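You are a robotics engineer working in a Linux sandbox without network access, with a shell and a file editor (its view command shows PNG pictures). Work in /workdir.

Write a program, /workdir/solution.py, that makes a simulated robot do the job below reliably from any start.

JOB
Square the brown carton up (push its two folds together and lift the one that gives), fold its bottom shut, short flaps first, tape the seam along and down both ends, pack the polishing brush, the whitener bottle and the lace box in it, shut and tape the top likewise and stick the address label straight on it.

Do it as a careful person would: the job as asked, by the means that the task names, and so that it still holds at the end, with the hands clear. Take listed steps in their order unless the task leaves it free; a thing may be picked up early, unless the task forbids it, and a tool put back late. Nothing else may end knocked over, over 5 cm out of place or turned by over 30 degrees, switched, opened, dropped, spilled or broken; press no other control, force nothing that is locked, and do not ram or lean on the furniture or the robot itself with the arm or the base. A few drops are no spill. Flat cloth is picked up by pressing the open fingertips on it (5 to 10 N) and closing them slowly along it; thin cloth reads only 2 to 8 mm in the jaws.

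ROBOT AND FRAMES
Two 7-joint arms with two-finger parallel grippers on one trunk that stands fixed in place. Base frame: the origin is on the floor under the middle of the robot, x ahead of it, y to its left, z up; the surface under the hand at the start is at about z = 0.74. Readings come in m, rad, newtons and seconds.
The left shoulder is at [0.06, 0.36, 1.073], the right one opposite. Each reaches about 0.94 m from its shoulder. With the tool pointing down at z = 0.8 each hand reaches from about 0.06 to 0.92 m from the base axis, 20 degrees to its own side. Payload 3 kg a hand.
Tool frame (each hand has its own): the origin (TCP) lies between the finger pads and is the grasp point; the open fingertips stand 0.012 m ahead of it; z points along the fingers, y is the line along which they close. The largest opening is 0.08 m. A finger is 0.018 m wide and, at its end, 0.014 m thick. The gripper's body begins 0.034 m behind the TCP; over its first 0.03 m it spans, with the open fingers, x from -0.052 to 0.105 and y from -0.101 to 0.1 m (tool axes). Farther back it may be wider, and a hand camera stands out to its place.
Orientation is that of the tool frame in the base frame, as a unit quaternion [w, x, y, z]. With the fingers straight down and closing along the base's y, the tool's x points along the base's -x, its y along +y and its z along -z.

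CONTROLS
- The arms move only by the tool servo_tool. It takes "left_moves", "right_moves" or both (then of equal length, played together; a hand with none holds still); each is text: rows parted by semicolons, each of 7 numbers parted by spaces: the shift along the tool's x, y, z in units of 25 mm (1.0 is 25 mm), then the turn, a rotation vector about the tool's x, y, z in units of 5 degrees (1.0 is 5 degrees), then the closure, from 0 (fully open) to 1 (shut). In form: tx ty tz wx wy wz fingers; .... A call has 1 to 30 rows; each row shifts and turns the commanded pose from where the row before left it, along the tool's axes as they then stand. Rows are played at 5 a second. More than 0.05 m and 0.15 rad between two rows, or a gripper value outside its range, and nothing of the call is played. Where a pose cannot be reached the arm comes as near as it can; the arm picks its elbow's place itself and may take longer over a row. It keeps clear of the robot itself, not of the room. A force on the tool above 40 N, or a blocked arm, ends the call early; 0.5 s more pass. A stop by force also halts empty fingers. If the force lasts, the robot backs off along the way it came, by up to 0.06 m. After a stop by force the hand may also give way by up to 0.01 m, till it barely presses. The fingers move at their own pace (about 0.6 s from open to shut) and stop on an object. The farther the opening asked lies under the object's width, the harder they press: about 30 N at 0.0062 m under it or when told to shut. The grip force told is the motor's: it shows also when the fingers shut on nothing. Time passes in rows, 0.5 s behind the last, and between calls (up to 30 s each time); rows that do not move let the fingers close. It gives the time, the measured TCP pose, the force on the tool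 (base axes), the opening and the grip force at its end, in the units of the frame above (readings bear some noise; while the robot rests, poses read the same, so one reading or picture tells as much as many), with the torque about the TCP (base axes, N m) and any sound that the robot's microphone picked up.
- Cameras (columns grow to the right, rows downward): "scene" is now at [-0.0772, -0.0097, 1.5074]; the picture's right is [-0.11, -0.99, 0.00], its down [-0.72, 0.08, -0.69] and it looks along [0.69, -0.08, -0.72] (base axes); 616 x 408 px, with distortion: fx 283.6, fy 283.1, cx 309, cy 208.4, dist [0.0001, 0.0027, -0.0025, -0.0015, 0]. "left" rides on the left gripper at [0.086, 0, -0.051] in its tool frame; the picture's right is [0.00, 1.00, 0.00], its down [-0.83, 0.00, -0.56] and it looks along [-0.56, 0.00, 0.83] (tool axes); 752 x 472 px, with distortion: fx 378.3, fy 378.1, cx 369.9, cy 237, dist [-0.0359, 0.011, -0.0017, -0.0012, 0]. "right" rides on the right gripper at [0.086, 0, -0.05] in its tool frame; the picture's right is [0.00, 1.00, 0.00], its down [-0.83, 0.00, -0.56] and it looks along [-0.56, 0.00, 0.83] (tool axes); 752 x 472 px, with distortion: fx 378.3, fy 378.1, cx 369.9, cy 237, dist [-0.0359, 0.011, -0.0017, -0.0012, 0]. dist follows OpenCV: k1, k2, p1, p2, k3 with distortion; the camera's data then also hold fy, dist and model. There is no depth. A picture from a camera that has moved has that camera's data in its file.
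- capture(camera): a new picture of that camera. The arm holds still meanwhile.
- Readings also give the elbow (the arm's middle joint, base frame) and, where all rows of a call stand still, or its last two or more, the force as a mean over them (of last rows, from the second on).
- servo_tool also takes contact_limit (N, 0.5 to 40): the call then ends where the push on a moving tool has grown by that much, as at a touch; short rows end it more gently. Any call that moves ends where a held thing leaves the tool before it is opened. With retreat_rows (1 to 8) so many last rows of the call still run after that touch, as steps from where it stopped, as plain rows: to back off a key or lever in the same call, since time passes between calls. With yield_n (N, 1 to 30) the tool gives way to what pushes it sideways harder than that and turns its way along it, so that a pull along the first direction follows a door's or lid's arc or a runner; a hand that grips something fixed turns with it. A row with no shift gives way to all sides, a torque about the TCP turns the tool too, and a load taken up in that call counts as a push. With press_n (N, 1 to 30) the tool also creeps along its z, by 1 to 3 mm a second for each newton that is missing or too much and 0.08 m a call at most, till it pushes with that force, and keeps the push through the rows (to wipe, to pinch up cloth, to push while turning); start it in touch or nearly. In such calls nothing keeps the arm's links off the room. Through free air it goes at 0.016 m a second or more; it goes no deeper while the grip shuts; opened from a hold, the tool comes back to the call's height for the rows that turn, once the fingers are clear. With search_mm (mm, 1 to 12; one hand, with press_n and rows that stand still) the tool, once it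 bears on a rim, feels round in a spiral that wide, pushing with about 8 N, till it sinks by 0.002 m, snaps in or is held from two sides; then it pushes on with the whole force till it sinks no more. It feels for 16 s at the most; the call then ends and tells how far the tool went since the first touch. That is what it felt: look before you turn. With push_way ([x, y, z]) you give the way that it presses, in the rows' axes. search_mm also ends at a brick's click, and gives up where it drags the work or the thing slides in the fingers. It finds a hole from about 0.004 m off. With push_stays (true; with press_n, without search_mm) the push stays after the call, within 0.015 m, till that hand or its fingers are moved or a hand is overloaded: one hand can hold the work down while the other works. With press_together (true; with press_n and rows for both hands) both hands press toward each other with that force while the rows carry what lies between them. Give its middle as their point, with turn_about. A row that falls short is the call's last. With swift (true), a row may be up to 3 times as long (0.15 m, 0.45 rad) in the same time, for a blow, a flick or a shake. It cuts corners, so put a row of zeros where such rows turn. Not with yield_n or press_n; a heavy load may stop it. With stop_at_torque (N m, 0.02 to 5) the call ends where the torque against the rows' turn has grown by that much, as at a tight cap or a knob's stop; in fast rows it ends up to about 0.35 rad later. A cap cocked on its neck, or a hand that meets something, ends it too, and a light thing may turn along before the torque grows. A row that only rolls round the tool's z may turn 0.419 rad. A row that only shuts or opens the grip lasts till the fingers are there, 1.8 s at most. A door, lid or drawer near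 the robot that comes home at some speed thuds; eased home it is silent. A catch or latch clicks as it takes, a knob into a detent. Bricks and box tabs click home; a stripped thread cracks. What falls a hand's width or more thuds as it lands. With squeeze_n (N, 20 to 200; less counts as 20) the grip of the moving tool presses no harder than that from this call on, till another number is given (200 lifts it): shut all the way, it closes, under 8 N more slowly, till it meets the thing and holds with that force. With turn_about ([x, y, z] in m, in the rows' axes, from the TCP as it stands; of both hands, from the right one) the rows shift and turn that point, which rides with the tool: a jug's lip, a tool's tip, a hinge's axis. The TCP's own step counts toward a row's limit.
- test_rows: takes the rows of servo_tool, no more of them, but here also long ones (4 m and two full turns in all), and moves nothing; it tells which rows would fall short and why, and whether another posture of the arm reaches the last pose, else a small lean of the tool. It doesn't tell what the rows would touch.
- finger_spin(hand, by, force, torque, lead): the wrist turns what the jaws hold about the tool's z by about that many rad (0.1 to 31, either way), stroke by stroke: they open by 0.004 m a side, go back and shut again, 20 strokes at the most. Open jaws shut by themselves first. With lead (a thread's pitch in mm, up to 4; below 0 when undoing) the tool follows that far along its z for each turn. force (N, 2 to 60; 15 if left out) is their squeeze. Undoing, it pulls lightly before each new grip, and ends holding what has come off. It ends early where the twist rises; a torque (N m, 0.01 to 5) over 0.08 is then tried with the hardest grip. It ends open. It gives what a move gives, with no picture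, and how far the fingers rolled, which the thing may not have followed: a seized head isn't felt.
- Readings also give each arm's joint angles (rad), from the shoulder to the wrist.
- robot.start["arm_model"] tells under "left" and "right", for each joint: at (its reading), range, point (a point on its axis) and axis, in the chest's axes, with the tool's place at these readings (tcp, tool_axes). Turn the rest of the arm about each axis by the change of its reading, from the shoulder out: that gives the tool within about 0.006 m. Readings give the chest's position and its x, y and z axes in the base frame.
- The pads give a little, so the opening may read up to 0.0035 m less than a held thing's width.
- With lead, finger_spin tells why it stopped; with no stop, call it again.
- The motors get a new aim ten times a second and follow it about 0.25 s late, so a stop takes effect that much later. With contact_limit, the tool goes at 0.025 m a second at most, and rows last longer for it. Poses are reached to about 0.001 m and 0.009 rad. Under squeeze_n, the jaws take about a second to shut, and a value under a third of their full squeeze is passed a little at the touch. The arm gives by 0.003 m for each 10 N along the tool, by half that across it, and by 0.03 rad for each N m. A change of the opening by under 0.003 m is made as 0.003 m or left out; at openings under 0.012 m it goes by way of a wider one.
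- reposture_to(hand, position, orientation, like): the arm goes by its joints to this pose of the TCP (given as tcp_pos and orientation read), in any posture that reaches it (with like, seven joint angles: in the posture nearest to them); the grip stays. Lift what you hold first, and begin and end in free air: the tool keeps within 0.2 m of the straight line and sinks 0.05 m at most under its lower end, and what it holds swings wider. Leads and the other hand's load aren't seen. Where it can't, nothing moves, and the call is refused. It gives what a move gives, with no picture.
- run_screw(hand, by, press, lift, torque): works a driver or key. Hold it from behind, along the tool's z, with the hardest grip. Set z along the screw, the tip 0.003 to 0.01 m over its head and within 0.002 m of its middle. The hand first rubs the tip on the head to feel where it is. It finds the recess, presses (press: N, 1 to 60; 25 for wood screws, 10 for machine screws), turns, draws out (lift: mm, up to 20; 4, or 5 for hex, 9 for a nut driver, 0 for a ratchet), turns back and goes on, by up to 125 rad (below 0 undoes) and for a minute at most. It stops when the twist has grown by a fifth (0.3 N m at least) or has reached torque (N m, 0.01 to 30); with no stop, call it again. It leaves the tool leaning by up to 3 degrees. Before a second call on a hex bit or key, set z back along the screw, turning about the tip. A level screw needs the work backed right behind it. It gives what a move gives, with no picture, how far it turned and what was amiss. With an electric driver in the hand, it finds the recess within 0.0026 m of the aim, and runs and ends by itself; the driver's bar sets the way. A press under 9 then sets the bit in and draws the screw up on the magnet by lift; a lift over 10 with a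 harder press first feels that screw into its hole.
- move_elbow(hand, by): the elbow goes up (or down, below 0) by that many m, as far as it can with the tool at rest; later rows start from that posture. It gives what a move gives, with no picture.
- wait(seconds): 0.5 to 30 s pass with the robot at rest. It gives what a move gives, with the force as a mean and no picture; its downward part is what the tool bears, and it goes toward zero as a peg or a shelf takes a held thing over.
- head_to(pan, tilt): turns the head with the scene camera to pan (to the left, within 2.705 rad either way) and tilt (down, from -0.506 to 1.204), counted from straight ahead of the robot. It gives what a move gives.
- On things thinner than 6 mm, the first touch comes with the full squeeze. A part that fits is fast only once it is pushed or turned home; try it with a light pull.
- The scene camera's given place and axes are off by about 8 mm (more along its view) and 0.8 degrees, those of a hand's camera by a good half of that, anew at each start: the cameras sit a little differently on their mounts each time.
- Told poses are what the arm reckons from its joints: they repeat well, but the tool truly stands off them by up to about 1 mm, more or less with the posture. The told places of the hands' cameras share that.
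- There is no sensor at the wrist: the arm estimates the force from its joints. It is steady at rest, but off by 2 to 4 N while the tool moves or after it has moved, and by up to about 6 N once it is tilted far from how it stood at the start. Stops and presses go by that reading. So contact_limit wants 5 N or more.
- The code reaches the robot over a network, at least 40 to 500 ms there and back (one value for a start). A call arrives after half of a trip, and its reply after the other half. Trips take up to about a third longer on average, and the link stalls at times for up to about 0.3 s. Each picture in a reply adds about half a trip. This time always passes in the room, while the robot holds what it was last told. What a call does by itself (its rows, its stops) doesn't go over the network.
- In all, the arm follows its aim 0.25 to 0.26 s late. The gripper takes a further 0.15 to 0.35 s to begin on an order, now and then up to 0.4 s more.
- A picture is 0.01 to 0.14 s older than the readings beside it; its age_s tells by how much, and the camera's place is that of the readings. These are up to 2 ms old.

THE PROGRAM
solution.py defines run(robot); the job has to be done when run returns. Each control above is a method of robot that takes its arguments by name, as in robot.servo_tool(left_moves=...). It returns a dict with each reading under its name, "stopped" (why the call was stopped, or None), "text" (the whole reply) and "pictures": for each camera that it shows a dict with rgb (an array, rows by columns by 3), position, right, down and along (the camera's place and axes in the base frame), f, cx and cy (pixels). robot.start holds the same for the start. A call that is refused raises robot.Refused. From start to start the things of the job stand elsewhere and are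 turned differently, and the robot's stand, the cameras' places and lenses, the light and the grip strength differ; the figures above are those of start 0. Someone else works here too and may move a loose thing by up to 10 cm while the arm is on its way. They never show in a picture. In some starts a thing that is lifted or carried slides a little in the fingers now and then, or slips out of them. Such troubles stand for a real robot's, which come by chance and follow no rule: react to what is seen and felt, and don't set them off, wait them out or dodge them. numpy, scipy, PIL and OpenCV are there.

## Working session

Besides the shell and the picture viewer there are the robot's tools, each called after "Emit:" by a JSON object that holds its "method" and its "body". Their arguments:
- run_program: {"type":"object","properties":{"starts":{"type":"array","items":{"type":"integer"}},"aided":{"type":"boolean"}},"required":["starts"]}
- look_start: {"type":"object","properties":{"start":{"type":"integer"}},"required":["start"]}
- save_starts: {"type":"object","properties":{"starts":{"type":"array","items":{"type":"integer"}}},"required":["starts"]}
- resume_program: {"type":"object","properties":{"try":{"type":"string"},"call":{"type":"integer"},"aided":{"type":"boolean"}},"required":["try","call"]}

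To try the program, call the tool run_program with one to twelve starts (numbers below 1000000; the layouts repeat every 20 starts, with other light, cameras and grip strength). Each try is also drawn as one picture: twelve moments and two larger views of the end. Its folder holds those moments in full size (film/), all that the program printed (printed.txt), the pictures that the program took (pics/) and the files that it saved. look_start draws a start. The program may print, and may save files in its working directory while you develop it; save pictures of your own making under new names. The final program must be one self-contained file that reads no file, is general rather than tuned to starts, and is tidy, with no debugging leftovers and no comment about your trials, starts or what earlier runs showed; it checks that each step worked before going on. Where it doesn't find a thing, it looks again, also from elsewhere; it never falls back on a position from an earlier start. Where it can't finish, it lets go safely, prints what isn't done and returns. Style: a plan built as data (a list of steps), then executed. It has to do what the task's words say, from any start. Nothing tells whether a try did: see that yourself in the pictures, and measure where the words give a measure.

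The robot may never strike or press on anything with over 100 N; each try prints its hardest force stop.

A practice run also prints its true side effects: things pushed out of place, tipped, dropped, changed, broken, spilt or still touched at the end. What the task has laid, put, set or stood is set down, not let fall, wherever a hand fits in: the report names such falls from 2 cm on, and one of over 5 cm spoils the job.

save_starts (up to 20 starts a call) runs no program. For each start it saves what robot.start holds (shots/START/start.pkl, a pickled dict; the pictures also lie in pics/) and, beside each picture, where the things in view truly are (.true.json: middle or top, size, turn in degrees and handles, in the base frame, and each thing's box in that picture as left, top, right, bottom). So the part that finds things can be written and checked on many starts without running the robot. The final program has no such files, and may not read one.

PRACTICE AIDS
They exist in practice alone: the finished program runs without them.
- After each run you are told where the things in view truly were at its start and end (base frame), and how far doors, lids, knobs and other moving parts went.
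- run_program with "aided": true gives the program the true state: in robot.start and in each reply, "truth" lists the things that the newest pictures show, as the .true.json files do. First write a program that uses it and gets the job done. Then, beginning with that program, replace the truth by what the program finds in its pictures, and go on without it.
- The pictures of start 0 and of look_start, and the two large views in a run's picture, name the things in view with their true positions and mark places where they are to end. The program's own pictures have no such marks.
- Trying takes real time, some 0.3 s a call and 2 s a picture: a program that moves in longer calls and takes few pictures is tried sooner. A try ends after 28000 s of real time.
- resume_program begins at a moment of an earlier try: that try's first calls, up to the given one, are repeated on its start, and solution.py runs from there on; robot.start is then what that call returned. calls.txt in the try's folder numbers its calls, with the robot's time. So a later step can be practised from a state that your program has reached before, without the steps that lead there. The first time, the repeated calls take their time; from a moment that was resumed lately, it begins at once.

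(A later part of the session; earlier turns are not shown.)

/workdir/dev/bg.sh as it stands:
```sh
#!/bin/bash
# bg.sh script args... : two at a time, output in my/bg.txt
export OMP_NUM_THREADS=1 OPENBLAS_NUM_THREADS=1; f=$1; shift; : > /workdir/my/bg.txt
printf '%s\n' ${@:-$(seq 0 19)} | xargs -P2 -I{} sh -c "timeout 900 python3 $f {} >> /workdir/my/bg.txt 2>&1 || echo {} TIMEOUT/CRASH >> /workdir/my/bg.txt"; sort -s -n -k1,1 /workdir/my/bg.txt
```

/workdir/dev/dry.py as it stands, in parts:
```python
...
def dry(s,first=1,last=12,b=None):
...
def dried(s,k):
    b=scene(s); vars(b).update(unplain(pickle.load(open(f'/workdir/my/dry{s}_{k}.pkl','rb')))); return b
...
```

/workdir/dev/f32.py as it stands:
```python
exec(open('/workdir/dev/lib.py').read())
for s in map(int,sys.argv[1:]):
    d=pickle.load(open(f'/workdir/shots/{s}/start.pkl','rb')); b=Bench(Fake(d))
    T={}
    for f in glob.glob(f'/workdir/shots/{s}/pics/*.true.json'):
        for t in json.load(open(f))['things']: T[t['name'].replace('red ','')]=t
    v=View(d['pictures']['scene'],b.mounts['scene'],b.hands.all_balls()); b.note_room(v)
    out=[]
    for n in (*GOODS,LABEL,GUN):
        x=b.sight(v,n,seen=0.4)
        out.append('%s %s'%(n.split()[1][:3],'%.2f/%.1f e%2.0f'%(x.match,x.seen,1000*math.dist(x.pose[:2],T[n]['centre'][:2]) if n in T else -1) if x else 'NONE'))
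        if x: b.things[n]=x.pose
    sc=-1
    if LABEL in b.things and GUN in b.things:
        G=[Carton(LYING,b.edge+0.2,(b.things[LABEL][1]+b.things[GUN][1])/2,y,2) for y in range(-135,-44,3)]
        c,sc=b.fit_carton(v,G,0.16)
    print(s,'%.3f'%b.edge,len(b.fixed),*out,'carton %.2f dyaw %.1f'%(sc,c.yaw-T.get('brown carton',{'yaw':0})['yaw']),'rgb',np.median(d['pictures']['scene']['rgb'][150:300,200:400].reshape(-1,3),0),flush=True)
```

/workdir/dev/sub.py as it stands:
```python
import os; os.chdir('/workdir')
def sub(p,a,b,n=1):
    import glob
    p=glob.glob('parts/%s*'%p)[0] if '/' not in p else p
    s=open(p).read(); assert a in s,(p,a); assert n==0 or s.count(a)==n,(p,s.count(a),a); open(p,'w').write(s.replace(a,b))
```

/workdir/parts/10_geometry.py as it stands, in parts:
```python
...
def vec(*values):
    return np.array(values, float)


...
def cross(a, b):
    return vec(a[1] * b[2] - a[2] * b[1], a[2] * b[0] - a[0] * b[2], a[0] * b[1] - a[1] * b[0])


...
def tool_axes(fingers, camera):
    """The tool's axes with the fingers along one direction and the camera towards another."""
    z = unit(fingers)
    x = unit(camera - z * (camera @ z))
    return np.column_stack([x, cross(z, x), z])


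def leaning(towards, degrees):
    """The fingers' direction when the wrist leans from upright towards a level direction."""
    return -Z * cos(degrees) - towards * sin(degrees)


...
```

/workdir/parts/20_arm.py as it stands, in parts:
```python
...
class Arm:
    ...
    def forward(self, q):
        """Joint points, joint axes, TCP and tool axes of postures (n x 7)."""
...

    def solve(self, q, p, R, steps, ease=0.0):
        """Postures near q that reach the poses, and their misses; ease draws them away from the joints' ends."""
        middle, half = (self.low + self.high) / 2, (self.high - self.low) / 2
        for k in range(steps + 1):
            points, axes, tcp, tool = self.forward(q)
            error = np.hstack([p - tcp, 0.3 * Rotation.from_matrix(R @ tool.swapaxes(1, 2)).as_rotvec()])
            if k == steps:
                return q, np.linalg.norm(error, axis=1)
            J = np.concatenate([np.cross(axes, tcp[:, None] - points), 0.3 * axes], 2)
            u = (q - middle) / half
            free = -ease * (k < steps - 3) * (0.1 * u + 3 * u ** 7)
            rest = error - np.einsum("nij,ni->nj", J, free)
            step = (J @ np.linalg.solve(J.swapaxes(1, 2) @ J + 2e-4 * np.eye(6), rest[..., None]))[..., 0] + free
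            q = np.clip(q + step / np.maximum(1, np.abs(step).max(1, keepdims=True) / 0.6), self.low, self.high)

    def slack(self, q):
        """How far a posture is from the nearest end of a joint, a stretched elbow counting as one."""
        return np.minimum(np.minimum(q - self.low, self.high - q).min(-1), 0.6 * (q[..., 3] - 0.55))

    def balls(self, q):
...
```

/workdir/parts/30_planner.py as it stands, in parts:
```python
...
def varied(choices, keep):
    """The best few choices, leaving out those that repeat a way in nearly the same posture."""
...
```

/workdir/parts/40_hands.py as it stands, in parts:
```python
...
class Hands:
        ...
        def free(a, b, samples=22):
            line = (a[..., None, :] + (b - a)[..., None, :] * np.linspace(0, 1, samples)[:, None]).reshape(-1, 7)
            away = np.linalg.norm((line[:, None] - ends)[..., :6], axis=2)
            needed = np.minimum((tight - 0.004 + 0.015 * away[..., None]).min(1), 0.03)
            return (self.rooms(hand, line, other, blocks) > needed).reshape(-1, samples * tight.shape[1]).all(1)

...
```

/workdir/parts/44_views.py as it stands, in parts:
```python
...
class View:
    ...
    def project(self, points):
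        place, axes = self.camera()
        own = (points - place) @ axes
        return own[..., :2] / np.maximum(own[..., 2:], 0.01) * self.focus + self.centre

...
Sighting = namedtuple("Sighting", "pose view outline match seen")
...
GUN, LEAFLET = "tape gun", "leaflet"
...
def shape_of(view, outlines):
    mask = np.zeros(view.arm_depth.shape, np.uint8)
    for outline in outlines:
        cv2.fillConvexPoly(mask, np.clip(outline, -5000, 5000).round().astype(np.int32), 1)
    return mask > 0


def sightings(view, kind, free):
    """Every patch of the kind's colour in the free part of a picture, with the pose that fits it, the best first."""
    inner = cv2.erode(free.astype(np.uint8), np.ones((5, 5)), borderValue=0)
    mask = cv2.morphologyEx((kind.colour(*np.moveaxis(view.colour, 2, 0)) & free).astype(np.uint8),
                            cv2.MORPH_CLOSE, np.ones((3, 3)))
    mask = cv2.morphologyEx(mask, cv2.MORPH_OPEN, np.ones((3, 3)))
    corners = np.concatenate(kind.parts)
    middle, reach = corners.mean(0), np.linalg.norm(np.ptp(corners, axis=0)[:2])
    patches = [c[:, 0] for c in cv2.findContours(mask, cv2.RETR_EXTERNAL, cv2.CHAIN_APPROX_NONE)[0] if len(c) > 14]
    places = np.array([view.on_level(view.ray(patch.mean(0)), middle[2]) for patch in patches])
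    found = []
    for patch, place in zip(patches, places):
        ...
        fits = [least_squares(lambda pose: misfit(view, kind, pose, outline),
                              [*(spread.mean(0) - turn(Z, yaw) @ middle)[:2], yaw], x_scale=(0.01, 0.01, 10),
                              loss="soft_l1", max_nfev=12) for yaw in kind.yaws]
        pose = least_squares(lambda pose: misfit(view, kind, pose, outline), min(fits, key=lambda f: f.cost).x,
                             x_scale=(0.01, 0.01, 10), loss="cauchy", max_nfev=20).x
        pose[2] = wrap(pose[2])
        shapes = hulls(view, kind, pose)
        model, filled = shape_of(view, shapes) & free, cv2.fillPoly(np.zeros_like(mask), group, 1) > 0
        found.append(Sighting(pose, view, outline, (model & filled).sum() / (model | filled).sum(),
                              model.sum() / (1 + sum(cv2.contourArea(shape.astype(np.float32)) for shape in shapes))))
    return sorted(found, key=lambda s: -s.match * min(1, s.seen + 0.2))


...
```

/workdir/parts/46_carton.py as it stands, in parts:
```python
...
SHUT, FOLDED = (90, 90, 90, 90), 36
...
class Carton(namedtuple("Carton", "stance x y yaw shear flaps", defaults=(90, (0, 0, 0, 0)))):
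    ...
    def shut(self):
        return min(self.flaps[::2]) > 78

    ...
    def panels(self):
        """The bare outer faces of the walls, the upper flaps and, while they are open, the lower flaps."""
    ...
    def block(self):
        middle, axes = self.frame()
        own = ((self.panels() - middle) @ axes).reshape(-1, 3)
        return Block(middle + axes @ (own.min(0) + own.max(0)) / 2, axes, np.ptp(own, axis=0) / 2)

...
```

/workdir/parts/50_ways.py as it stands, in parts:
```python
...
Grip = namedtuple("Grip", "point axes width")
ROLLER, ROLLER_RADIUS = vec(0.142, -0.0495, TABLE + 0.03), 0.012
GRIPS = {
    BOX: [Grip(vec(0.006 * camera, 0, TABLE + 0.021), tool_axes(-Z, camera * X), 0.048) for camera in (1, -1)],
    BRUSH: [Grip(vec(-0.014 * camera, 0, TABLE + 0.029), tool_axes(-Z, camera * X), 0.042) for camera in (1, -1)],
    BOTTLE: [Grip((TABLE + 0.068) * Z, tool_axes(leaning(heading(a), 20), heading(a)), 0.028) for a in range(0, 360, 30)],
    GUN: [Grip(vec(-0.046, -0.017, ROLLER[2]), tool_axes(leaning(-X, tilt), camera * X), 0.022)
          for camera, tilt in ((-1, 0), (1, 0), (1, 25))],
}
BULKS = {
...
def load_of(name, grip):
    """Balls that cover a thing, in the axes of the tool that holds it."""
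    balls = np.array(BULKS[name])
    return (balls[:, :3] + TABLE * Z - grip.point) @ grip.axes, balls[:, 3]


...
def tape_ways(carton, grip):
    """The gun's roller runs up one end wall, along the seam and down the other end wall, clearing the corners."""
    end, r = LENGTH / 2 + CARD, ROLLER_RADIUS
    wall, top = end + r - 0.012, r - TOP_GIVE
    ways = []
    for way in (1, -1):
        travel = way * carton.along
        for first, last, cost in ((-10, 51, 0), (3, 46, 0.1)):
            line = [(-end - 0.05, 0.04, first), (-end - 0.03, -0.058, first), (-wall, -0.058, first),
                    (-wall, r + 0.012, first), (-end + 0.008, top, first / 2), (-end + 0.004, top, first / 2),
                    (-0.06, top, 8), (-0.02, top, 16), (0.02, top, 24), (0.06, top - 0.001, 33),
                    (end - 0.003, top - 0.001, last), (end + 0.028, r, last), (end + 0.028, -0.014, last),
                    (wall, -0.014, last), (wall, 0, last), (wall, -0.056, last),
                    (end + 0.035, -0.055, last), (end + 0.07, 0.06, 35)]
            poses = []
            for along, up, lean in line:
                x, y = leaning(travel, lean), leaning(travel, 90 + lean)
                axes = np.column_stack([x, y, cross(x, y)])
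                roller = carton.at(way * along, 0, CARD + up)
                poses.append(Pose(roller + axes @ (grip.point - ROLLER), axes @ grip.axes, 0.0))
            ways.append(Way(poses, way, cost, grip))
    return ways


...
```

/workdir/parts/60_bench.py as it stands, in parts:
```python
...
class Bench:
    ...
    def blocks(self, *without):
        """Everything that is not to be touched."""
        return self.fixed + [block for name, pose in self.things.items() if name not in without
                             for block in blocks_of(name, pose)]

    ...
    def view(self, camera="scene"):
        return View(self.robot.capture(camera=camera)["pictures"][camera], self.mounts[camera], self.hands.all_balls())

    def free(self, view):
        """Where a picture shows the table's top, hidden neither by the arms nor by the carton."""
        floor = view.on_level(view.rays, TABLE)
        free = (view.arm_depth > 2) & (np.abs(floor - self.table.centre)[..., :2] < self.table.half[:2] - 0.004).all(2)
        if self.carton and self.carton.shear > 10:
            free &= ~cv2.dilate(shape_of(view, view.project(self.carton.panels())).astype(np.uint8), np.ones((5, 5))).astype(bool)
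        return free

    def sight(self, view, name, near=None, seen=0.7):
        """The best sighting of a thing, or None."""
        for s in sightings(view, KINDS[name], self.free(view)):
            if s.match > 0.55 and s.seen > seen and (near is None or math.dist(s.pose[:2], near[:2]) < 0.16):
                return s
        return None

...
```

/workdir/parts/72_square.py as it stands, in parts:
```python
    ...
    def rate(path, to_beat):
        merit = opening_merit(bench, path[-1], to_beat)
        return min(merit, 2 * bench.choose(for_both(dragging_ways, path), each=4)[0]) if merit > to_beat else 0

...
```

```bash
cd /workdir && python3 - <<'EOF'
exec(open('dev/sub.py').read())
sub('44','''        found.append(Sighting(pose, view, outline, (model & filled).sum() / (model | filled).sum(),
''','''        found.append(Sighting(pose, view, outline, (model & grown(filled) | filled & grown(model)).sum() / (model | filled).sum(),
''')
sub('44','''def sightings(view, kind, free):''','''def grown(mask, by=1):
    return cv2.dilate(mask.astype(np.uint8), np.ones((2 * by + 1, 2 * by + 1))) > 0


def sightings(view, kind, free):''')
sub('44','''    inner = cv2.erode(free.astype(np.uint8), np.ones((5, 5)), borderValue=0)
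''','''    inner = cv2.erode(free.astype(np.uint8), np.ones((5, 5)), borderValue=0)
''')
sub('60','''            free &= ~cv2.dilate(shape_of(view, view.project(self.carton.panels())).astype(np.uint8), np.ones((5, 5))).astype(bool)
''','''            free &= ~grown(shape_of(view, view.project(self.carton.panels())), 2)
''')
sub('60','s.match > 0.55','s.match > 0.62')
sub('50','''    GUN: [Grip(vec(-0.046, -0.017, ROLLER[2]), tool_axes(leaning(-X, tilt), camera * X), 0.022)
          for camera, tilt in ((-1, 0), (1, 0), (1, 25))],
''','''    GUN: [Grip(vec(-0.034, -0.017, ROLLER[2]), tool_axes(leaning(-X, 25), X), 0.022)],
''')
sub('50','''        for first, last, cost in ((-10, 51, 0), (3, 46, 0.1)):
            line = [(-end - 0.05, 0.04, first), (-end - 0.03, -0.058, first), (-wall, -0.058, first),
                    (-wall, r + 0.012, first), (-end + 0.008, top, first / 2), (-end + 0.004, top, first / 2),
                    (-0.06, top, 8), (-0.02, top, 16), (0.02, top, 24), (0.06, top - 0.001, 33),
                    (end - 0.003, top - 0.001, last), (end + 0.028, r, last), (end + 0.028, -0.014, last),
''','''        for first, last, cost in ((-10, 66, 0), (3, 62, 0.1)):
            line = [(-end - 0.05, 0.04, first), (-end - 0.03, -0.058, first), (-wall, -0.058, first),
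                    (-wall, r + 0.012, first), (-end + 0.008, top, first / 2), (-end + 0.004, top, first / 2),
                    (-0.06, top, 8), (-0.02, top, 16), (0.02, top, 24), (0.06, top - 0.001, 33),
                    (end - 0.003, top - 0.001, 48), (end + 0.028, r, 50), (end + 0.028, -0.014, last),
''')
EOF
dev/bg.sh dev/f32.py 100 119 111; (dev/bg.sh dev/dry.py > my/dry_a.txt 2>&1 &) ; sleep 1; grep -n "FAILED" runs/067_start27/log.txt | cut -c1-220
```

```text
100 0.384 4 box 0.99/1.1 e13 bru 0.99/1.1 e13 bot 1.00/1.3 e13 lab 1.00/1.0 e14 gun 0.96/1.1 e-1 carton 0.83 dyaw 0.8 rgb [89. 89. 69.]
111 0.400 4 box 1.00/1.1 e16 bru 0.99/1.1 e17 bot 1.00/1.3 e14 lab 1.00/1.2 e21 gun 0.99/1.1 e-1 carton 0.84 dyaw 2.2 rgb [100. 103.  85.]
119 0.464 3 box 0.98/1.1 e23 bru 0.98/1.1 e20 bot 1.00/1.2 e22 lab 0.99/1.1 e18 gun 1.00/1.1 e-1 carton 0.83 dyaw 2.4 rgb [102. 102.  83.]
104:FAILED 1 true_up t=190 Trouble('stopped in row 4 (right hand): the force on the tool passed its limit at 42 N (the readings are from after the stop); the commanded pose is now the measured one') ['true_up:1773', 'car
204:FAILED 3 tape_seam t=398 Trouble('right hand out of reach, approached as far as the arm can: row 11 (row 11: joint 3, 6 at its end (1 is at the shoulder); short by 0.008 m and 0.017 rad)') ['tape_seam:1913', 'play:42
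268:FAILED 3 tape_seam t=511 Trouble("right hand out of reach, approached as far as the arm can: row 1 (row 1: the arm would meet the robot's body; short by 0.016 m and 0.0 rad)") ['tape_seam:1917', 'play:429', 'follow:4
292:FAILED 3 tape_seam t=556 Trouble('the tape gun has been moved') ['tape_seam:1900', 'take:1545']
382:FAILED 3 tape_seam t=740 Trouble('there are gaps in the tape') ['tape_seam:1922', 'check_tape:1936']
454:FAILED 3 tape_seam t=873 Trouble('there are gaps in the tape') ['tape_seam:1922', 'check_tape:1936']
```

```bash
cd /workdir && cat dev/ctx.py | head -20; python3 dev/ctx.py 067:27 1 16 4 260
```

```text
#!/usr/bin/env python3
# ctx.py RUN_startS [nth FAILED] [lines before] [after] [width]
import sys,re,glob
a=sys.argv; d=glob.glob('/workdir/runs/%s'%a[1].replace(':','_start'))[0]; L=open(d+'/log.txt').read().split('\n')
n,before,after,w=[int(x) for x in a[2:]]+[0,6,0,210][len(a)-2:]
i=[k for k,l in enumerate(L) if l.startswith('FAILED')][n] if n<50 else next(k for k,l in enumerate(L) if re.match(r'\d+\.\d ',l) and float(l.split()[0])>=n)
for l in L[i-before:i+1+after]:
    l=re.sub(r"'(left|right)_moves': ",lambda m:m[1][0].upper(),l); l=re.sub(r'(\d\.\d{3})\d+',r'\1',l); l=l.replace('servo_tool ','').replace("reposture_to {'hand': ","rp ").replace(', ',' ').replace(' []','').replace("{'camera': ",'').replace('array','')
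    print(re.sub(r'(?<![\d.])0\.','.',l)[:w])
OTHER POSTURE [ .53  .01  .29  2.32  .2   .39 -.35] [.459 .014 .36 2.32 .187 .386 -.344]
369.1 rp 'left'} l p[.461 -.068 1.029] F[2.1 -3.0 -1.5] g80.1/0 r p[.642 -.350 1.148] F[1.7 -1.5 -5.4] g21.9/22
370.1 {L2} l p[.461 -.067 .992] F[.5 -2.9 -2.0] g80.1/0 r p[.642 -.349 1.148] F[1.4 -1.6 -5.4] g21.9/22
373.6 {L14} l p[.462 -.068 .943] F[-.6 -1.4 18.6] g56.4/0 r p[.642 -.349 1.148] F[1.4 -1.9 -4.9] g21.9/22
375.4 {R6} l p[.462 -.068 .943] F[-1.4 -1.4 18.3] g56.4/0 r p[.631 -.333 1.050] F[-.6 -.7 -6.4] g21.9/22
379.8 {R19} l p[.462 -.068 .943] F[-1.0 .2 18.6] g56.4/0 r p[.615 -.308 1.132] F[.0 -.3 -6.1] g21.9/22 ['heard: rip']
381.2 {R4} l p[.462 -.068 .943] F[-1.0 .8 18.7] g56.4/0 r p[.602 -.288 1.135] F[.9 -1.0 -5.5] g21.9/22
382.4 {R2} l p[.462 -.068 .943] F[-1.0 .4 18.7] g56.4/0 r p[.602 -.287 1.132] F[.6 -.5 -5.3] g21.9/22
383.4 {R2} l p[.462 -.068 .943] F[-1.1 .2 18.3] g56.4/0 r p[.602 -.288 1.129] F[.3 .2 -4.9] g21.9/22
384.5 {R2} l p[.462 -.068 .943] F[-1.1 .1 18.4] g56.4/0 r p[.602 -.287 1.126] F[-.1 .4 -4.8] g21.9/22
385.5 {R2} l p[.462 -.068 .943] F[-1.0 .0 18.6] g56.4/0 r p[.602 -.288 1.123] F[.2 .5 -4.4] g21.9/22
386.6 {R2} l p[.462 -.068 .943] F[-.9 -.3 18.3] g56.4/0 r p[.602 -.288 1.123] F[1.4 -1.1 4.2] g21.9/22 ['heard: rip']
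390.2 {R15} l p[.462 -.068 .943] F[-.8 -1.8 17.4] g56.4/0 r p[.55 -.206 1.129] F[2.4 -1.3 7.8] g21.9/22 ['heard: rip']
391.8 {L5} l p[.461 -.068 1.030] F[1.4 -3.2 -1.1] g79.5/0 r p[.550 -.206 1.129] F[1.5 -.9 8.2] g21.9/22
394.8 rp 'left'} l p[.420 .399 1.199] F[2.4 -2.7 -3.1] g79.5/0 r p[.550 -.206 1.129] F[2.1 .1 7.9] g21.9/22
397.7 {R27} l p[.420 .399 1.199] F[1.3 -.9 -1.5] g79.5/0 r p[.507 -.144 1.127] F[-.1 .1 7.7] g21.9/22 ['heard: rip']
FAILED 3 tape_seam t=398 Trouble('right hand out of reach approached as far as the arm can: row 11 (row 11: joint 3 6 at its end (1 is at the shoulder); short by .008 m and .017 rad)') ['tape_seam:1913' 'play:429' 'follow:409' 'fail:417']
397.7 capture 'scene'} [.437 -.192 .876] -58.0/90 FBF=90 BBF=90 LBF=92 LW=88
#= 3 tape_seam t=398 real 94 cpu 3 bottom up .513 -.149 yaw -57.3 sh 90.0 fl [90 90 90 90] | [.437 -.192 .876] -58.0/90 FBF=90 BBF=90 LBF=92 LW=88
400.5 {L10 R10} l p[.420 .399 1.199] F[.2 -1.0 -1.5] g79.5/0 r p[.548 -.205 1.124] F[-.9 1.1 8.8] g24.0/22
OTHER POSTURE [-1.77  .37  1.87  2.22  .19 -.23 -.25] [-1.777 .361 1.854 2.225 .082 -.23 -.157]
```

```bash
cd /workdir && python3 dev/ctx.py 067:27 0 22 6 200; grep -n "" runs/067_start27/joints.txt | awk '$2>385 && $2<402' | cut -c1-200
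```

```text
146.1 {L3} l p[.279 -.211 .927] F[.6 -1.3 -2.8] g50.1/0 r p[.42 -.400 1.199] F[.7 -.6 .8] g.0/15
146.1 capture 'scene'} [.418 -.093 .742] -75.0/0 LW=24
149.2 {L9} l p[.328 -.199 .826] F[-.4 -2.0 -1.7] g50.4/0 r p[.420 -.4 1.199] F[.2 .0 1.1] g.0/16
154.9 {L25} l p[.399 -.181 .953] F[1.1 -1.3 -1.1] g3.9/22 r p[.42 -.400 1.199] F[.1 -.1 .4] g.0/16
158.5 {L15} l p[.489 -.159 1.015] F[1.4 -5.5 21.0] g3.0/21 r p[.419 -.400 1.199] F[-1.0 -.2 1.0] g.0/16
161.2 {L4} l p[.490 -.159 1.016] F[2.9 -.7 -1.0] g40.2/0 r p[.42 -.400 1.199] F[-.8 .2 1.3] g.0/16
162.2 {L2} l p[.490 -.157 1.084] F[2.0 -3.1 .6] g40.2/0 r p[.420 -.400 1.199] F[-.9 .8 1.3] g.0/16
163.2 rp 'right'} l p[.490 -.157 1.084] F[1.2 -1.5 -.5] g40.2/0 r p[.42 -.4 1.199] F[-.8 .7 1.3] g.0/16
164.5 rp 'left'} l p[.512 -.170 1.118] F[.4 -1.2 -1.3] g40.2/0 r p[.419 -.400 1.199] F[-1.0 1.0 1.1] g.0/16
166.4 rp 'left'} l p[.556 -.019 1.046] F[1.1 -.8 -4.6] g40.2/0 r p[.420 -.399 1.199] F[-1.3 1.0 .6] g.0/16
168.2 rp 'left'} l p[.569 .160 1.078] F[.1 -.4 -3.4] g40.2/0 r p[.420 -.399 1.199] F[-.9 .5 .7] g.0/16
170.8 rp 'left'} l p[.419 .400 1.199] F[1.2 -1.7 -2.5] g40.2/0 r p[.42 -.4 1.199] F[-1.8 .3 .6] g.0/15
170.8 capture 'scene'} [.457 -.069 .876] -76.0/90 
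#= 1 stand_up t=171 real 40 cpu 6 bottom up .512 -.137 yaw -76.4 sh 22.0 fl [2. 3. 1. 3.] | [.457 -.069 .876] -76.0/90 
## 1 true_up
179.4 rp 'right'} l p[.419 .400 1.200] F[1.0 -1.1 -2.7] g40.2/0 r p[.538 -.255 1.055] F[-.7 -.2 2.0] g.0/16
182.1 rp 'left'} l p[.536 .223 1.119] F[.5 -1.2 -3.4] g40.2/0 r p[.539 -.255 1.055] F[-1.1 .4 1.1] g.0/15
184.7 rp 'left'} l p[.534 -.026 1.130] F[.0 -.2 -1.5] g40.2/0 r p[.539 -.255 1.055] F[-.5 .3 1.5] g.0/16
185.9 rp 'left'} l p[.485 -.019 1.055] F[3.8 .2 -1.1] g40.2/0 r p[.539 -.254 1.055] F[-.5 -.2 .9] g.0/16
187.7 {L3 R3} l p[.485 -.019 1.055] F[2.9 -.1 -2.0] g45.0/0 r p[.539 -.255 1.055] F[-.4 .0 1.0] g45.3/0
187.7 capture 'scene'} [.457 -.069 .876] -76.0/90 LW=21
190.1 {L4 R4} l p[.485 -.020 1.001] F[1.6 -2.2 -2.9] g45.0/0 r p[.546 -.254 1.015] F[1.8 -1.3 .0] g45.3/0 ['stopped in row 4 (right hand): the force on the tool passed its limit at 42 N (the readings 
FAILED 1 true_up t=190 Trouble('stopped in row 4 (right hand): the force on the tool passed its limit at 42 N (the readings are from after the stop); the commanded pose is now the measured one') ['tru
190.1 capture 'scene'} [.443 -.088 .876] -71.0/90 LW=27
#= 1 true_up t=190 real 15 cpu 1 bottom up .512 -.137 yaw -46.4 sh 90.0 fl [2. 3. 1. 3.] | [.443 -.088 .876] -71.0/90 LW=27
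193.2 {L6 R6} l p[.484 -.019 1.056] F[1.2 -1.9 -2.0] g40.2/0 r p[.536 -.254 1.057] F[.4 -.1 .5] g.0/17
195.7 rp 'right'} l p[.483 -.019 1.057] F[1.2 -1.0 -3.2] g40.2/0 r p[.419 -.4 1.200] F[1.3 .2 1.7] g.0/17
197.2 rp 'left'} l p[.565 .073 1.120] F[1.8 -4.6 .0] g40.2/0 r p[.419 -.400 1.200] F[.4 .0 2.9] g.0/18
199.9 rp 'left'} l p[.529 .270 1.129] F[.7 -2.6 -1.4] g40.2/0 r p[.419 -.400 1.200] F[.4 .7 1.9] g.0/17
129:servo_tool 385.5 {'left': [0.531, 0.194, 0.297, 2.367, 0.173, 0.15, -0.36], 'right': [-1.719, 0.611, 1.62, 2.484, -1.178, -0.258, 0.391]}
130:servo_tool 386.6 {'left': [0.531, 0.195, 0.297, 2.367, 0.173, 0.15, -0.36], 'right': [-1.717, 0.611, 1.614, 2.484, -1.176, -0.262, 0.391]}
131:servo_tool 390.2 {'left': [0.531, 0.195, 0.297, 2.367, 0.173, 0.15, -0.36], 'right': [-2.323, 0.291, 2.459, 2.744, -0.497, -0.499, -0.031]}
132:servo_tool 391.8 {'left': [0.517, 0.014, 0.302, 2.316, 0.192, 0.389, -0.347], 'right': [-2.323, 0.293, 2.457, 2.742, -0.497, -0.496, -0.03]}
133:reposture_to 394.8 {'left': [-0.03, -0.623, -0.059, 2.33, -0.038, 1.435, -0.073], 'right': [-2.32, 0.293, 2.456, 2.744, -0.499, -0.497, -0.028]}
134:servo_tool 397.7 {'left': [-0.03, -0.623, -0.059, 2.33, -0.038, 1.435, -0.073], 'right': [-2.321, 0.309, 2.866, 2.826, 0.272, -0.569, -0.595]}
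135:servo_tool 400.5 {'left': [-0.03, -0.623, -0.059, 2.33, -0.038, 1.435, -0.073], 'right': [-1.965, 0.419, 2.213, 2.779, -0.138, -0.469, -0.389]}
```

```bash
cd /workdir && grep "#= 1 \(open\|stand\|true\)" runs/06[67]*/log.txt | sed 's/runs\///; s/\/log.txt:#= 1//; s/real [0-9]* cpu [0-9]*//; s/fl \[.*\] |/|/' | cut -c1-140; grep "#= [28] fold" runs/06[67]*/log.txt | sed 's/runs\///; s/\/log.txt:#=//; s/real [0-9]* cpu [0-9]*.*fl / /' | cut -c1-160
```

```text
066_start21 open_carton t=67  lying 0.4785 -0.1431 yaw -89.8 sh 24.7 | [0.48, -0.067, 0.742] -89.0/0 
066_start21 stand_up t=95  bottom up 0.4366 -0.1458 yaw -89.7 sh 34.3 | [0.384, -0.079, 0.876] -90.0/90 
066_start21 true_up t=123  bottom up 0.4383 -0.1471 yaw -90.2 sh 87.5 | [0.351, -0.146, 0.876] -89.0/90 
066_start27 open_carton t=66  lying 0.4356 -0.1813 yaw -66.7 sh 22.0 | [0.407, -0.113, 0.742] -66.0/0 LW=27
066_start27 open_carton t=120  lying 0.4396 -0.1885 yaw -65.5 sh 20.8 | [0.408, -0.116, 0.742] -66.0/0 
066_start27 stand_up t=129  lying 0.4396 -0.1885 yaw -65.5 sh 20.8 | [0.408, -0.116, 0.742] -66.0/0 LW=20
066_start27 open_carton t=136  lying 0.4397 -0.1885 yaw -65.6 sh 20.9 | [0.408, -0.116, 0.742] -66.0/0 
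066_start27 stand_up t=145  lying 0.4397 -0.1885 yaw -65.6 sh 20.9 | [0.408, -0.116, 0.742] -66.0/0 LW=20
066_start27 open_carton t=152  lying 0.4397 -0.1886 yaw -65.5 sh 20.8 | [0.408, -0.116, 0.742] -66.0/0 
066_start27 stand_up t=161  lying 0.4397 -0.1886 yaw -65.5 sh 20.8 | [0.408, -0.116, 0.742] -66.0/0 LW=20
066_start36 open_carton t=133  lying 0.4225 -0.2316 yaw -30.0 sh 23.8 | [0.359, -0.192, 0.742] -31.0/0 
066_start36 stand_up t=159  bottom up 0.4572 -0.1847 yaw -29.9 sh 33.1 | [0.372, -0.192, 0.876] -30.0/90 LW=33
066_start36 true_up t=203  bottom up 0.4554 -0.2091 yaw -29.8 sh 90.8 | [0.414, -0.285, 0.876] -30.0/90 LW=90
067_start22 open_carton t=130  lying 0.4882 -0.2549 yaw -110.3 sh 25.4 | [0.518, -0.182, 0.742] -110.0/0 
067_start22 stand_up t=158  bottom up 0.5549 -0.2668 yaw -110.7 sh 22.1 | [0.549, -0.181, 0.876] -110.0/90 LW=22
067_start22 true_up t=202  bottom up 0.5546 -0.2671 yaw -95.8 sh 90.3 | [0.467, -0.258, 0.876] -96.0/90 LW=90
067_start27 open_carton t=138  lying 0.4363 -0.1682 yaw -75.4 sh 25.2 | [0.418, -0.093, 0.742] -75.0/0 
067_start27 stand_up t=171  bottom up 0.5120 -0.1375 yaw -76.4 sh 22.0 | [0.457, -0.069, 0.876] -76.0/90 
067_start27 true_up t=190  bottom up 0.5120 -0.1375 yaw -46.4 sh 90.0 | [0.443, -0.088, 0.876] -71.0/90 LW=27
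067_start27 open_carton t=202  bottom up 0.5105 -0.1462 yaw -71.0 sh 26.9 | [0.443, -0.088, 0.876] -71.0/90 
067_start27 stand_up t=202  bottom up 0.5105 -0.1462 yaw -71.0 sh 26.9 | [0.443, -0.088, 0.876] -71.0/90 
067_start27 true_up t=240  bottom up 0.5137 -0.1474 yaw -55.9 sh 90.5 | [0.438, -0.195, 0.876] -56.0/90 
067_start29 open_carton t=183  lying 0.4084 -0.2052 yaw -83.6 sh 25.7 | [0.401, -0.128, 0.742] -83.0/0 
067_start29 stand_up t=216  bottom up 0.4310 -0.2021 yaw -82.8 sh 30.0 | [0.375, -0.135, 0.876] -83.0/90 
067_start29 true_up t=251  bottom up 0.4311 -0.2035 yaw -83.8 sh 91.7 | [0.343, -0.213, 0.876] -83.0/90 
067_start32 open_carton t=98  lying 0.4365 -0.2478 yaw -99.1 sh 2.0 | [0.451, -0.168, 0.742] -99.0/0 
067_start32 open_carton t=132  lying 0.4340 -0.2449 yaw -99.3 sh 25.2 | [0.449, -0.169, 0.742] -99.0/0 
067_start32 stand_up t=162  bottom up 0.4428 -0.2492 yaw -99.0 sh 33.8 | [0.403, -0.173, 0.876] -99.0/90 LW=35
067_start32 true_up t=194  bottom up 0.4417 -0.2492 yaw -100.6 sh 88.3 | [0.357, -0.235, 0.876] -99.0/90 LW=90
067_start36 open_carton t=125  lying 0.4797 -0.1874 yaw -51.3 sh 25.1 | [0.436, -0.129, 0.742] -51.0/0 
067_start36 stand_up t=156  bottom up 0.5234 -0.1305 yaw -52.6 sh 26.3 | [0.445, -0.096, 0.876] -52.0/90 
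067_start36 true_up t=195  bottom up 0.5291 -0.1253 yaw -53.2 sh 91.4 | [0.46, -0.179, 0.876] -53.0/90 
066_start21 2 fold_short_flaps t=203  [  3. 104.  -2. 101.] | [0.478, -0.082, 0.876] -149.0/90 RBF=105 LBF=105
066_start21 2 fold_long_flaps t=232  [46. 93. 51. 93.] | [0.478, -0.084, 0.876] -149.0/90 BBF=50 RBF=97 FBF=45 LBF=97
066_start21 8 fold_short_flaps t=798  [ 1. 94. -1. 94.] | [0.44, -0.156, 0.792] 27.0/90 LTF=92 LW=88 RTF=93
066_start21 8 fold_long_flaps t=830  [47. 90. 49. 91.] | [0.44, -0.156, 0.792] 27.0/90 BTF=48 LTF=92 FTF=43 LW=88 RTF=93
066_start36 2 fold_short_flaps t=317  [ 0. 94.  0. 90.] | [0.356, -0.202, 0.876] -9.0/90 RBF=96 LBF=94
066_start36 2 fold_long_flaps t=352  [50. 96. 49. 90.] | [0.357, -0.201, 0.876] -9.0/90 FBF=50 RBF=96 BBF=50 LBF=93
067_start22 2 fold_short_flaps t=297  [ 1. 96. -3. 95.] | [0.429, -0.064, 0.876] -129.0/90 RBF=94
067_start22 2 fold_long_flaps t=333  [48. 92. 51. 91.] | [0.428, -0.064, 0.876] -129.0/90 RBF=94 BBF=50 FBF=48
067_start27 2 fold_short_flaps t=302  [  2. 105.  -2. 104.] | [0.437, -0.192, 0.876] -57.0/90 RBF=106 LBF=105
067_start27 2 fold_long_flaps t=336  [48. 90. 52. 92.] | [0.437, -0.193, 0.876] -57.0/90 FBF=50 RBF=98 BBF=50 LBF=94
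067_start29 2 fold_short_flaps t=327  [  4. 104.  -3. 101.] | [0.43, -0.14, 0.876] -128.0/90 RBF=104 LBF=104
067_start29 2 fold_long_flaps t=358  [48. 89. 51. 88.] | [0.431, -0.141, 0.876] -128.0/90 RBF=100 BBF=50 FBF=48 LBF=101
067_start32 2 fold_short_flaps t=290  [ 3. 93. -1. 94.] | [0.406, -0.034, 0.876] -178.0/90 RBF=94 LBF=94 LW=88
067_start32 2 fold_long_flaps t=320  [50. 94. 50. 94.] | [0.404, -0.032, 0.876] -178.0/90 BBF=49 RBF=94 LBF=94 FBF=49 LW=88
067_start32 8 fold_short_flaps t=718  [ 2. 94. -3. 93.] | [0.359, -0.07, 0.792] 9.0/90 RTF=94 LTF=93
067_start32 8 fold_long_flaps t=749  [52. 92. 52. 90.] | [0.359, -0.07, 0.792] 9.0/90 BTF=51 RTF=94 FTF=50 LTF=93
067_start36 2 fold_short_flaps t=279  [ 3. 95. -3. 96.] | [0.435, -0.1, 0.876] -136.0/90 RBF=93 LBF=95
067_start36 2 fold_long_flaps t=311  [48. 91. 50. 90.] | [0.435, -0.1, 0.876] -136.0/90 RBF=92 BBF=50 FBF=47 LBF=95
```

```bash
cd /workdir && sleep 420; sort -n my/bg.txt | cut -c1-260
```

```text
0 FAIL 50s |1 @(0.53 -0.32 80) 1.1 |2 @(0.55 -0.24 -50) 1.1 |3 @(0.55 -0.24 -50) @(0.55 -0.24 -50) 25s ['right out of reach', 'right out of reach', 'the tape gun cannot be led over the carton'] 0.5
1 OK 27s |1 0.7 |2 @(0.49 -0.20 50) 0.9 |3 0.4 |4 @(0.49 -0.16 30) 1.3 |5 @(0.52 -0.16 50) slid 0.6 |6 0.4 |7 1.0 |8 1.1 |9 0.6 |10 1.4 |11 1.4
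2 OK 29s |1 @(0.49 -0.29 75) 1.2 |2 @(0.50 -0.12 50) 1.1 |3 1.0 |4 @(0.50 -0.16 20) 1.3 |5 @(0.47 -0.16 50) slid 1.0 |6 slid 1.0 |7 1.0 |8 1.2 |9 0.7 |10 1.3 |11 1.4
3 FAIL 222s |1 @(0.41 -0.36 -41) 1.0 |2 @(0.44 -0.24 50) 0.5 |3 0.9 |4 @(0.50 -0.28 20) 1.2 |5 @(0.44 -0.28 40) 28s 1.0 |6 1.0 |7 26s @(0.44 -0.28 40) 19s ['there is no place to work on the carton', 'no hand can bring the whitener bottle into t', 'no hand can 
4 OK 25s |1 0.5 |2 @(0.50 -0.20 40) 0.8 |3 0.7 |4 @(0.50 -0.16 20) 1.3 |5 @(0.47 -0.16 50) slid 0.8 |6 1.0 |7 1.0 |8 1.1 |9 1.0 |10 1.4 |11 1.4
5 OK 47s |1 @(0.50 -0.36 62) 17s 0.8 |2 @(0.52 -0.24 40) 1.0 |3 ['right out of reach'] 0.6 |4 @(0.49 -0.28 20) 1.2 |5 @(0.43 -0.24 50) slid 1.0 |6 slid 1.0 |7 1.0 |8 0.9 |9 0.7 |10 1.3 |11 1.3
6 FAIL 21s |1 @(0.55 -0.31 78) 1.1 |2 @(0.55 -0.16 -40) 1.3 |3 ['right out of reach', 'right out of reach', 'right out of reach'] 0.7
7 OK 41s |1 @(0.44 -0.17 -71) 1.1 |2 1.3 |3 @(0.46 -0.20 60) 0.6 |4 @(0.49 -0.20 20) 1.3 |5 @(0.46 -0.20 50) 1.0 |6 1.0 |7 1.0 |8 1.2 |9 1.0 |10 1.4 |11 1.4
8 OK 43s |1 @(0.44 -0.27 -49) 17s 0.9 |2 @(0.50 -0.24 50) 1.1 |3 0.5 |4 @(0.50 -0.24 40) 1.1 |5 @(0.50 -0.20 40) slid 0.9 |6 slid 1.0 |7 1.0 |8 1.1 |9 1.0 |10 1.4 |11 1.4
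9 OK 45s |1 slid @(0.41 -0.22 -88) 21s 0.8 |2 @(0.44 -0.16 60) 0.7 |3 0.6 |4 @(0.47 -0.20 20) 1.1 |5 @(0.44 -0.20 50) 1.0 |6 1.0 |7 1.0 |8 1.2 |9 1.0 |10 @(0.47 -0.16 30) 1.3 |11 1.4
10 OK 38s |1 @(0.41 -0.24 -37) 1.0 |2 @(0.53 -0.20 40) 0.6 |3 1.0 |4 @(0.50 -0.24 20) 1.1 |5 @(0.50 -0.20 40) slid 1.0 |6 slid 1.0 |7 1.0 |8 1.2 |9 0.8 |10 1.4 |11 1.4
11 OK 146s |1 1.1 |2 @(0.53 -0.20 -50) 1.1 |3 0.7 |4 1.2 |5 48s ['there is no place to work on the carton'] 1.0 |6 slid 1.0 |7 @(0.56 -0.12 -60) 1.0 |8 0.7 |9 ['the tape gun cannot be led over the carton'] 0.6 |10 @(0.53 -0.16 20) 1.3 |11 1.4
12 OK 77s |1 @(0.42 -0.25 -85) 49s 0.2 |2 @(0.47 -0.20 50) 0.6 |3 0.9 |4 @(0.47 -0.16 10) 1.2 |5 @(0.44 -0.20 60) 1.0 |6 1.0 |7 1.0 |8 1.1 |9 0.7 |10 1.4 |11 1.4
13 OK 26s |1 @(0.46 -0.28 -89) 0.8 |2 @(0.53 -0.24 40) 1.1 |3 0.8 |4 1.1 |5 0.7 |6 1.0 |7 1.0 |8 1.1 |9 0.9 |10 1.4 |11 1.3
15 OK 37s |1 @(0.44 -0.20 -46) 0.6 |2 @(0.46 -0.20 50) 0.4 |3 ['right out of reach', 'right out of reach', 'right out of reach'] 0.5 |4 1.0 |5 1.0 |6 1.0 |7 1.0 |8 1.1 |9 0.8 |10 1.4 |11 1.4
```

```bash
cd /workdir && pkill -f bg.sh; pkill xargs; pkill -f dry.py; python3 - <<'EOF'
exec(open('dev/sub.py').read())
sub('20','''    def solve(self, q, p, R, steps, ease=0.0):
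        """Postures near q that reach the poses, and their misses; ease draws them away from the joints' ends."""
        middle, half = (self.low + self.high) / 2, (self.high - self.low) / 2
        for k in range(steps + 1):
            points, axes, tcp, tool = self.forward(q)
            error = np.hstack([p - tcp, 0.3 * Rotation.from_matrix(R @ tool.swapaxes(1, 2)).as_rotvec()])
            if k == steps:
                return q, np.linalg.norm(error, axis=1)
            J = np.concatenate([np.cross(axes, tcp[:, None] - points), 0.3 * axes], 2)
            u = (q - middle) / half
            free = -ease * (k < steps - 3) * (0.1 * u + 3 * u ** 7)
            rest = error - np.einsum("nij,ni->nj", J, free)
            step = (J @ np.linalg.solve(J.swapaxes(1, 2) @ J + 2e-4 * np.eye(6), rest[..., None]))[..., 0] + free
            q = np.clip(q + step / np.maximum(1, np.abs(step).max(1, keepdims=True) / 0.6), self.low, self.high)
''','''    def solve(self, q, p, R, steps, ease=0.0):
        """Postures that reach the poses from q as the arm would, and their misses; ease draws them from the joints' ends."""
        def least_step(points, axes, tcp, free):
            J = np.concatenate([np.cross(axes, tcp[:, None] - points), 0.3 * axes], 2)
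            rest = error - np.einsum("nij,ni->nj", J, free)
            step = (J @ np.linalg.solve(J.swapaxes(1, 2) @ J + 2e-4 * np.eye(6), rest[..., None]))[..., 0] + free
            return step / np.maximum(1, np.abs(step).max(1, keepdims=True) / 0.6)

        for k in range(steps + 1):
            *chain, tool = self.forward(q)
            error = np.hstack([p - chain[2], 0.3 * Rotation.from_matrix(R @ tool.swapaxes(1, 2)).as_rotvec()])
            if k == steps:
                return q, np.linalg.norm(error, axis=1)
            u = (2 * q - self.low - self.high) / (self.high - self.low)
            step = least_step(*chain, -ease * (k < steps - 3) * (0.1 * u + 3 * u ** 7))
            if not ease and k < steps - 2:
                step = least_step(*self.forward(q + step / 2)[:3], 0 * q)
            q = np.clip(q + step, self.low, self.high)
''')
EOF
cat > dev/f33.py <<'EOF'
exec(open('/workdir/dev/dry.py').read().split("if __name__")[0])
def fine(arm,q,poses):
    out=[q]
    for a,g in zip(poses,poses[1:]):
        w=Rotation.from_matrix(a.R.T@g.R).as_rotvec(); n=math.ceil(max(np.linalg.norm(g.p-a.p)/0.005,np.linalg.norm(w)/0.02,1))
        for k in np.arange(1,n+1)/n:
            q=arm.solve(q[None],(a.p+(g.p-a.p)*k)[None],(a.R@Rotation.from_rotvec(w*k).as_matrix())[None],2)[0][0]
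        out.append(q)
    return np.array(out)
for s in (0,6,15,5):
    b=dried(s,3); shut=b.carton._replace(flaps=SHUT); grip=GRIPS[GUN][0]
    C=varied(b.planner.rate('right',tape_ways(shut,grip),b.blocks(GUN),[shut.block()],load_of(GUN,grip),60),5)
    arm=b.planner.arms['right']
    for c in C:
        f=fine(arm,c.postures[0],c.way.poses)
        print(s,'%.2f'%c.merit,c.way.side,'dev',np.abs(f-c.postures).max(1).round(2)[[3,6,9,11,13,15,16,17]],'slack %.2f %.2f'%(arm.slack(c.postures).min(),arm.slack(f).min()),'jump',np.abs(np.diff(c.postures,axis=0)).max().round(2),c.postures[9].round(1))
EOF
python3 dev/f33.py
```

```text
0 0.53 -1 dev [0.   0.4  0.19 0.18 0.2  0.26 0.29 0.19] slack 0.16 0.14 jump 0.63 [ 1.5 -1.1 -1.2  2.8 -2.4  0.7  1. ]
0 0.50 -1 dev [0.   0.45 0.22 0.22 0.23 0.3  0.34 0.22] slack 0.15 0.13 jump 0.63 [-1.6  1.1  2.   2.8 -2.4  0.7  1. ]
0 0.34 -1 dev [0.   0.07 0.02 0.02 0.02 0.03 0.04 0.01] slack 0.11 0.11 jump 0.69 [-1.6  1.2  1.9  2.8 -2.4  0.8  0.9]
0 0.17 -1 dev [0.   0.37 0.17 0.17 0.19 0.26 0.31 0.18] slack 0.07 0.07 jump 0.75 [ 1.5 -1.1 -1.2  2.8 -2.4  0.7  1. ]
6 0.27 -1 dev [0.   0.29 0.12 0.11 0.13 0.18 0.2  0.09] slack 0.09 0.09 jump 0.67 [ 1.8 -1.1 -1.2  2.7 -2.4  0.7  0.9]
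15 0.90 1 dev [0.   0.   0.   0.   0.   0.   0.   0.01] slack 0.23 0.23 jump 0.6 [ 1.  -0.5 -1.2  2.4  0.5  1.7 -2.9]
15 0.79 1 dev [0.   0.01 0.02 0.01 0.02 0.02 0.02 0.  ] slack 0.35 0.37 jump 0.56 [-2.   0.7  1.9  2.4  0.4  1.7 -2.8]
15 0.67 1 dev [0.   0.   0.04 0.04 0.04 0.04 0.04 0.04] slack 0.20 0.20 jump 0.58 [ 1.1 -0.6 -1.2  2.4  0.4  1.7 -2.8]
15 0.56 1 dev [0.   0.01 0.04 0.03 0.05 0.05 0.05 0.02] slack 0.14 0.18 jump 0.66 [ 1.  -0.5 -1.2  2.4  0.5  1.7 -2.9]
15 0.41 1 dev [0.   0.02 0.02 0.01 0.02 0.02 0.02 0.  ] slack 0.30 0.30 jump 0.6 [-2.   0.7  1.9  2.4  0.3  1.6 -2.7]
5 0.68 1 dev [0.   0.   0.17 0.13 0.15 0.16 0.16 0.08] slack 0.21 0.21 jump 0.64 [ 1.  -0.5 -1.3  2.3  0.5  1.7 -2.8]
5 0.60 1 dev [0.   0.   0.1  0.08 0.11 0.11 0.11 0.07] slack 0.15 0.07 jump 0.67 [ 1.  -0.4 -1.2  2.3  0.6  1.7 -2.9]
```

```bash
cd /workdir && cat >> dev/f33.py <<'EOF'
b=dried(0,3); shut=b.carton._replace(flaps=SHUT); arm=b.planner.arms['right']; print(arm.low,arm.high)
c=b.planner.rate('right',tape_ways(shut,grip),b.blocks(GUN),[shut.block()],load_of(GUN,grip),60)[0]
f=fine(arm,c.postures[0],c.way.poses)
for k in range(2,9):
    pts,ax,tcp,_=arm.forward(f[k][None]); J=np.concatenate([np.cross(ax,tcp[:,None]-pts),0.3*ax],2)[0]
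    print(k,c.postures[k].round(2),f[k].round(2),np.linalg.svd(J)[1][-1].round(3),c.way.poses[k].p)
EOF
sed -i 's/for s in (0,6,15,5)/for s in ()/; s/^b=dried(0,3); shut/grip=GRIPS[GUN][0]; b=dried(0,3); shut/' dev/f33.py; python3 dev/f33.py
```

```text
[-2.862 -1.728 -2.862  0.105 -2.862 -0.576 -3.648] [2.862 1.728 2.862 3.037 2.862 3.124 2.077]
2 [ 1.53 -1.51 -1.63  2.31 -1.62  0.36  0.  ] [ 1.53 -1.52 -1.63  2.31 -1.62  0.36  0.  ] 0.071 [ 0.648 -0.352  1.048]
3 [ 1.52 -1.47 -1.44  2.3  -1.45  0.46 -0.02] [ 1.53 -1.47 -1.44  2.3  -1.45  0.47 -0.02] 0.088 [ 0.648 -0.352  1.13 ]
4 [ 1.52 -1.48 -1.48  2.31 -1.47  0.44 -0.  ] [ 1.52 -1.49 -1.48  2.31 -1.47  0.44 -0.  ] 0.084 [ 0.646 -0.35   1.112]
5 [ 1.52 -1.49 -1.48  2.3  -1.46  0.45 -0.02] [ 1.52 -1.49 -1.48  2.3  -1.46  0.45 -0.02] 0.085 [ 0.649 -0.353  1.112]
6 [ 1.47 -0.99 -1.53  2.41 -1.73  0.05  0.45] [ 1.49 -1.4  -1.46  2.45 -1.78  0.4   0.3 ] 0.074 [ 0.598 -0.292  1.114]
7 [ 1.46 -1.13 -1.39  2.52 -2.11  0.29  0.72] [ 1.5  -1.38 -1.39  2.57 -2.06  0.5   0.52] 0.089 [ 0.556 -0.242  1.113]
8 [ 1.48 -1.16 -1.28  2.65 -2.28  0.49  0.86] [ 1.53 -1.37 -1.32  2.69 -2.25  0.65  0.68] 0.105 [ 0.514 -0.193  1.109]
```

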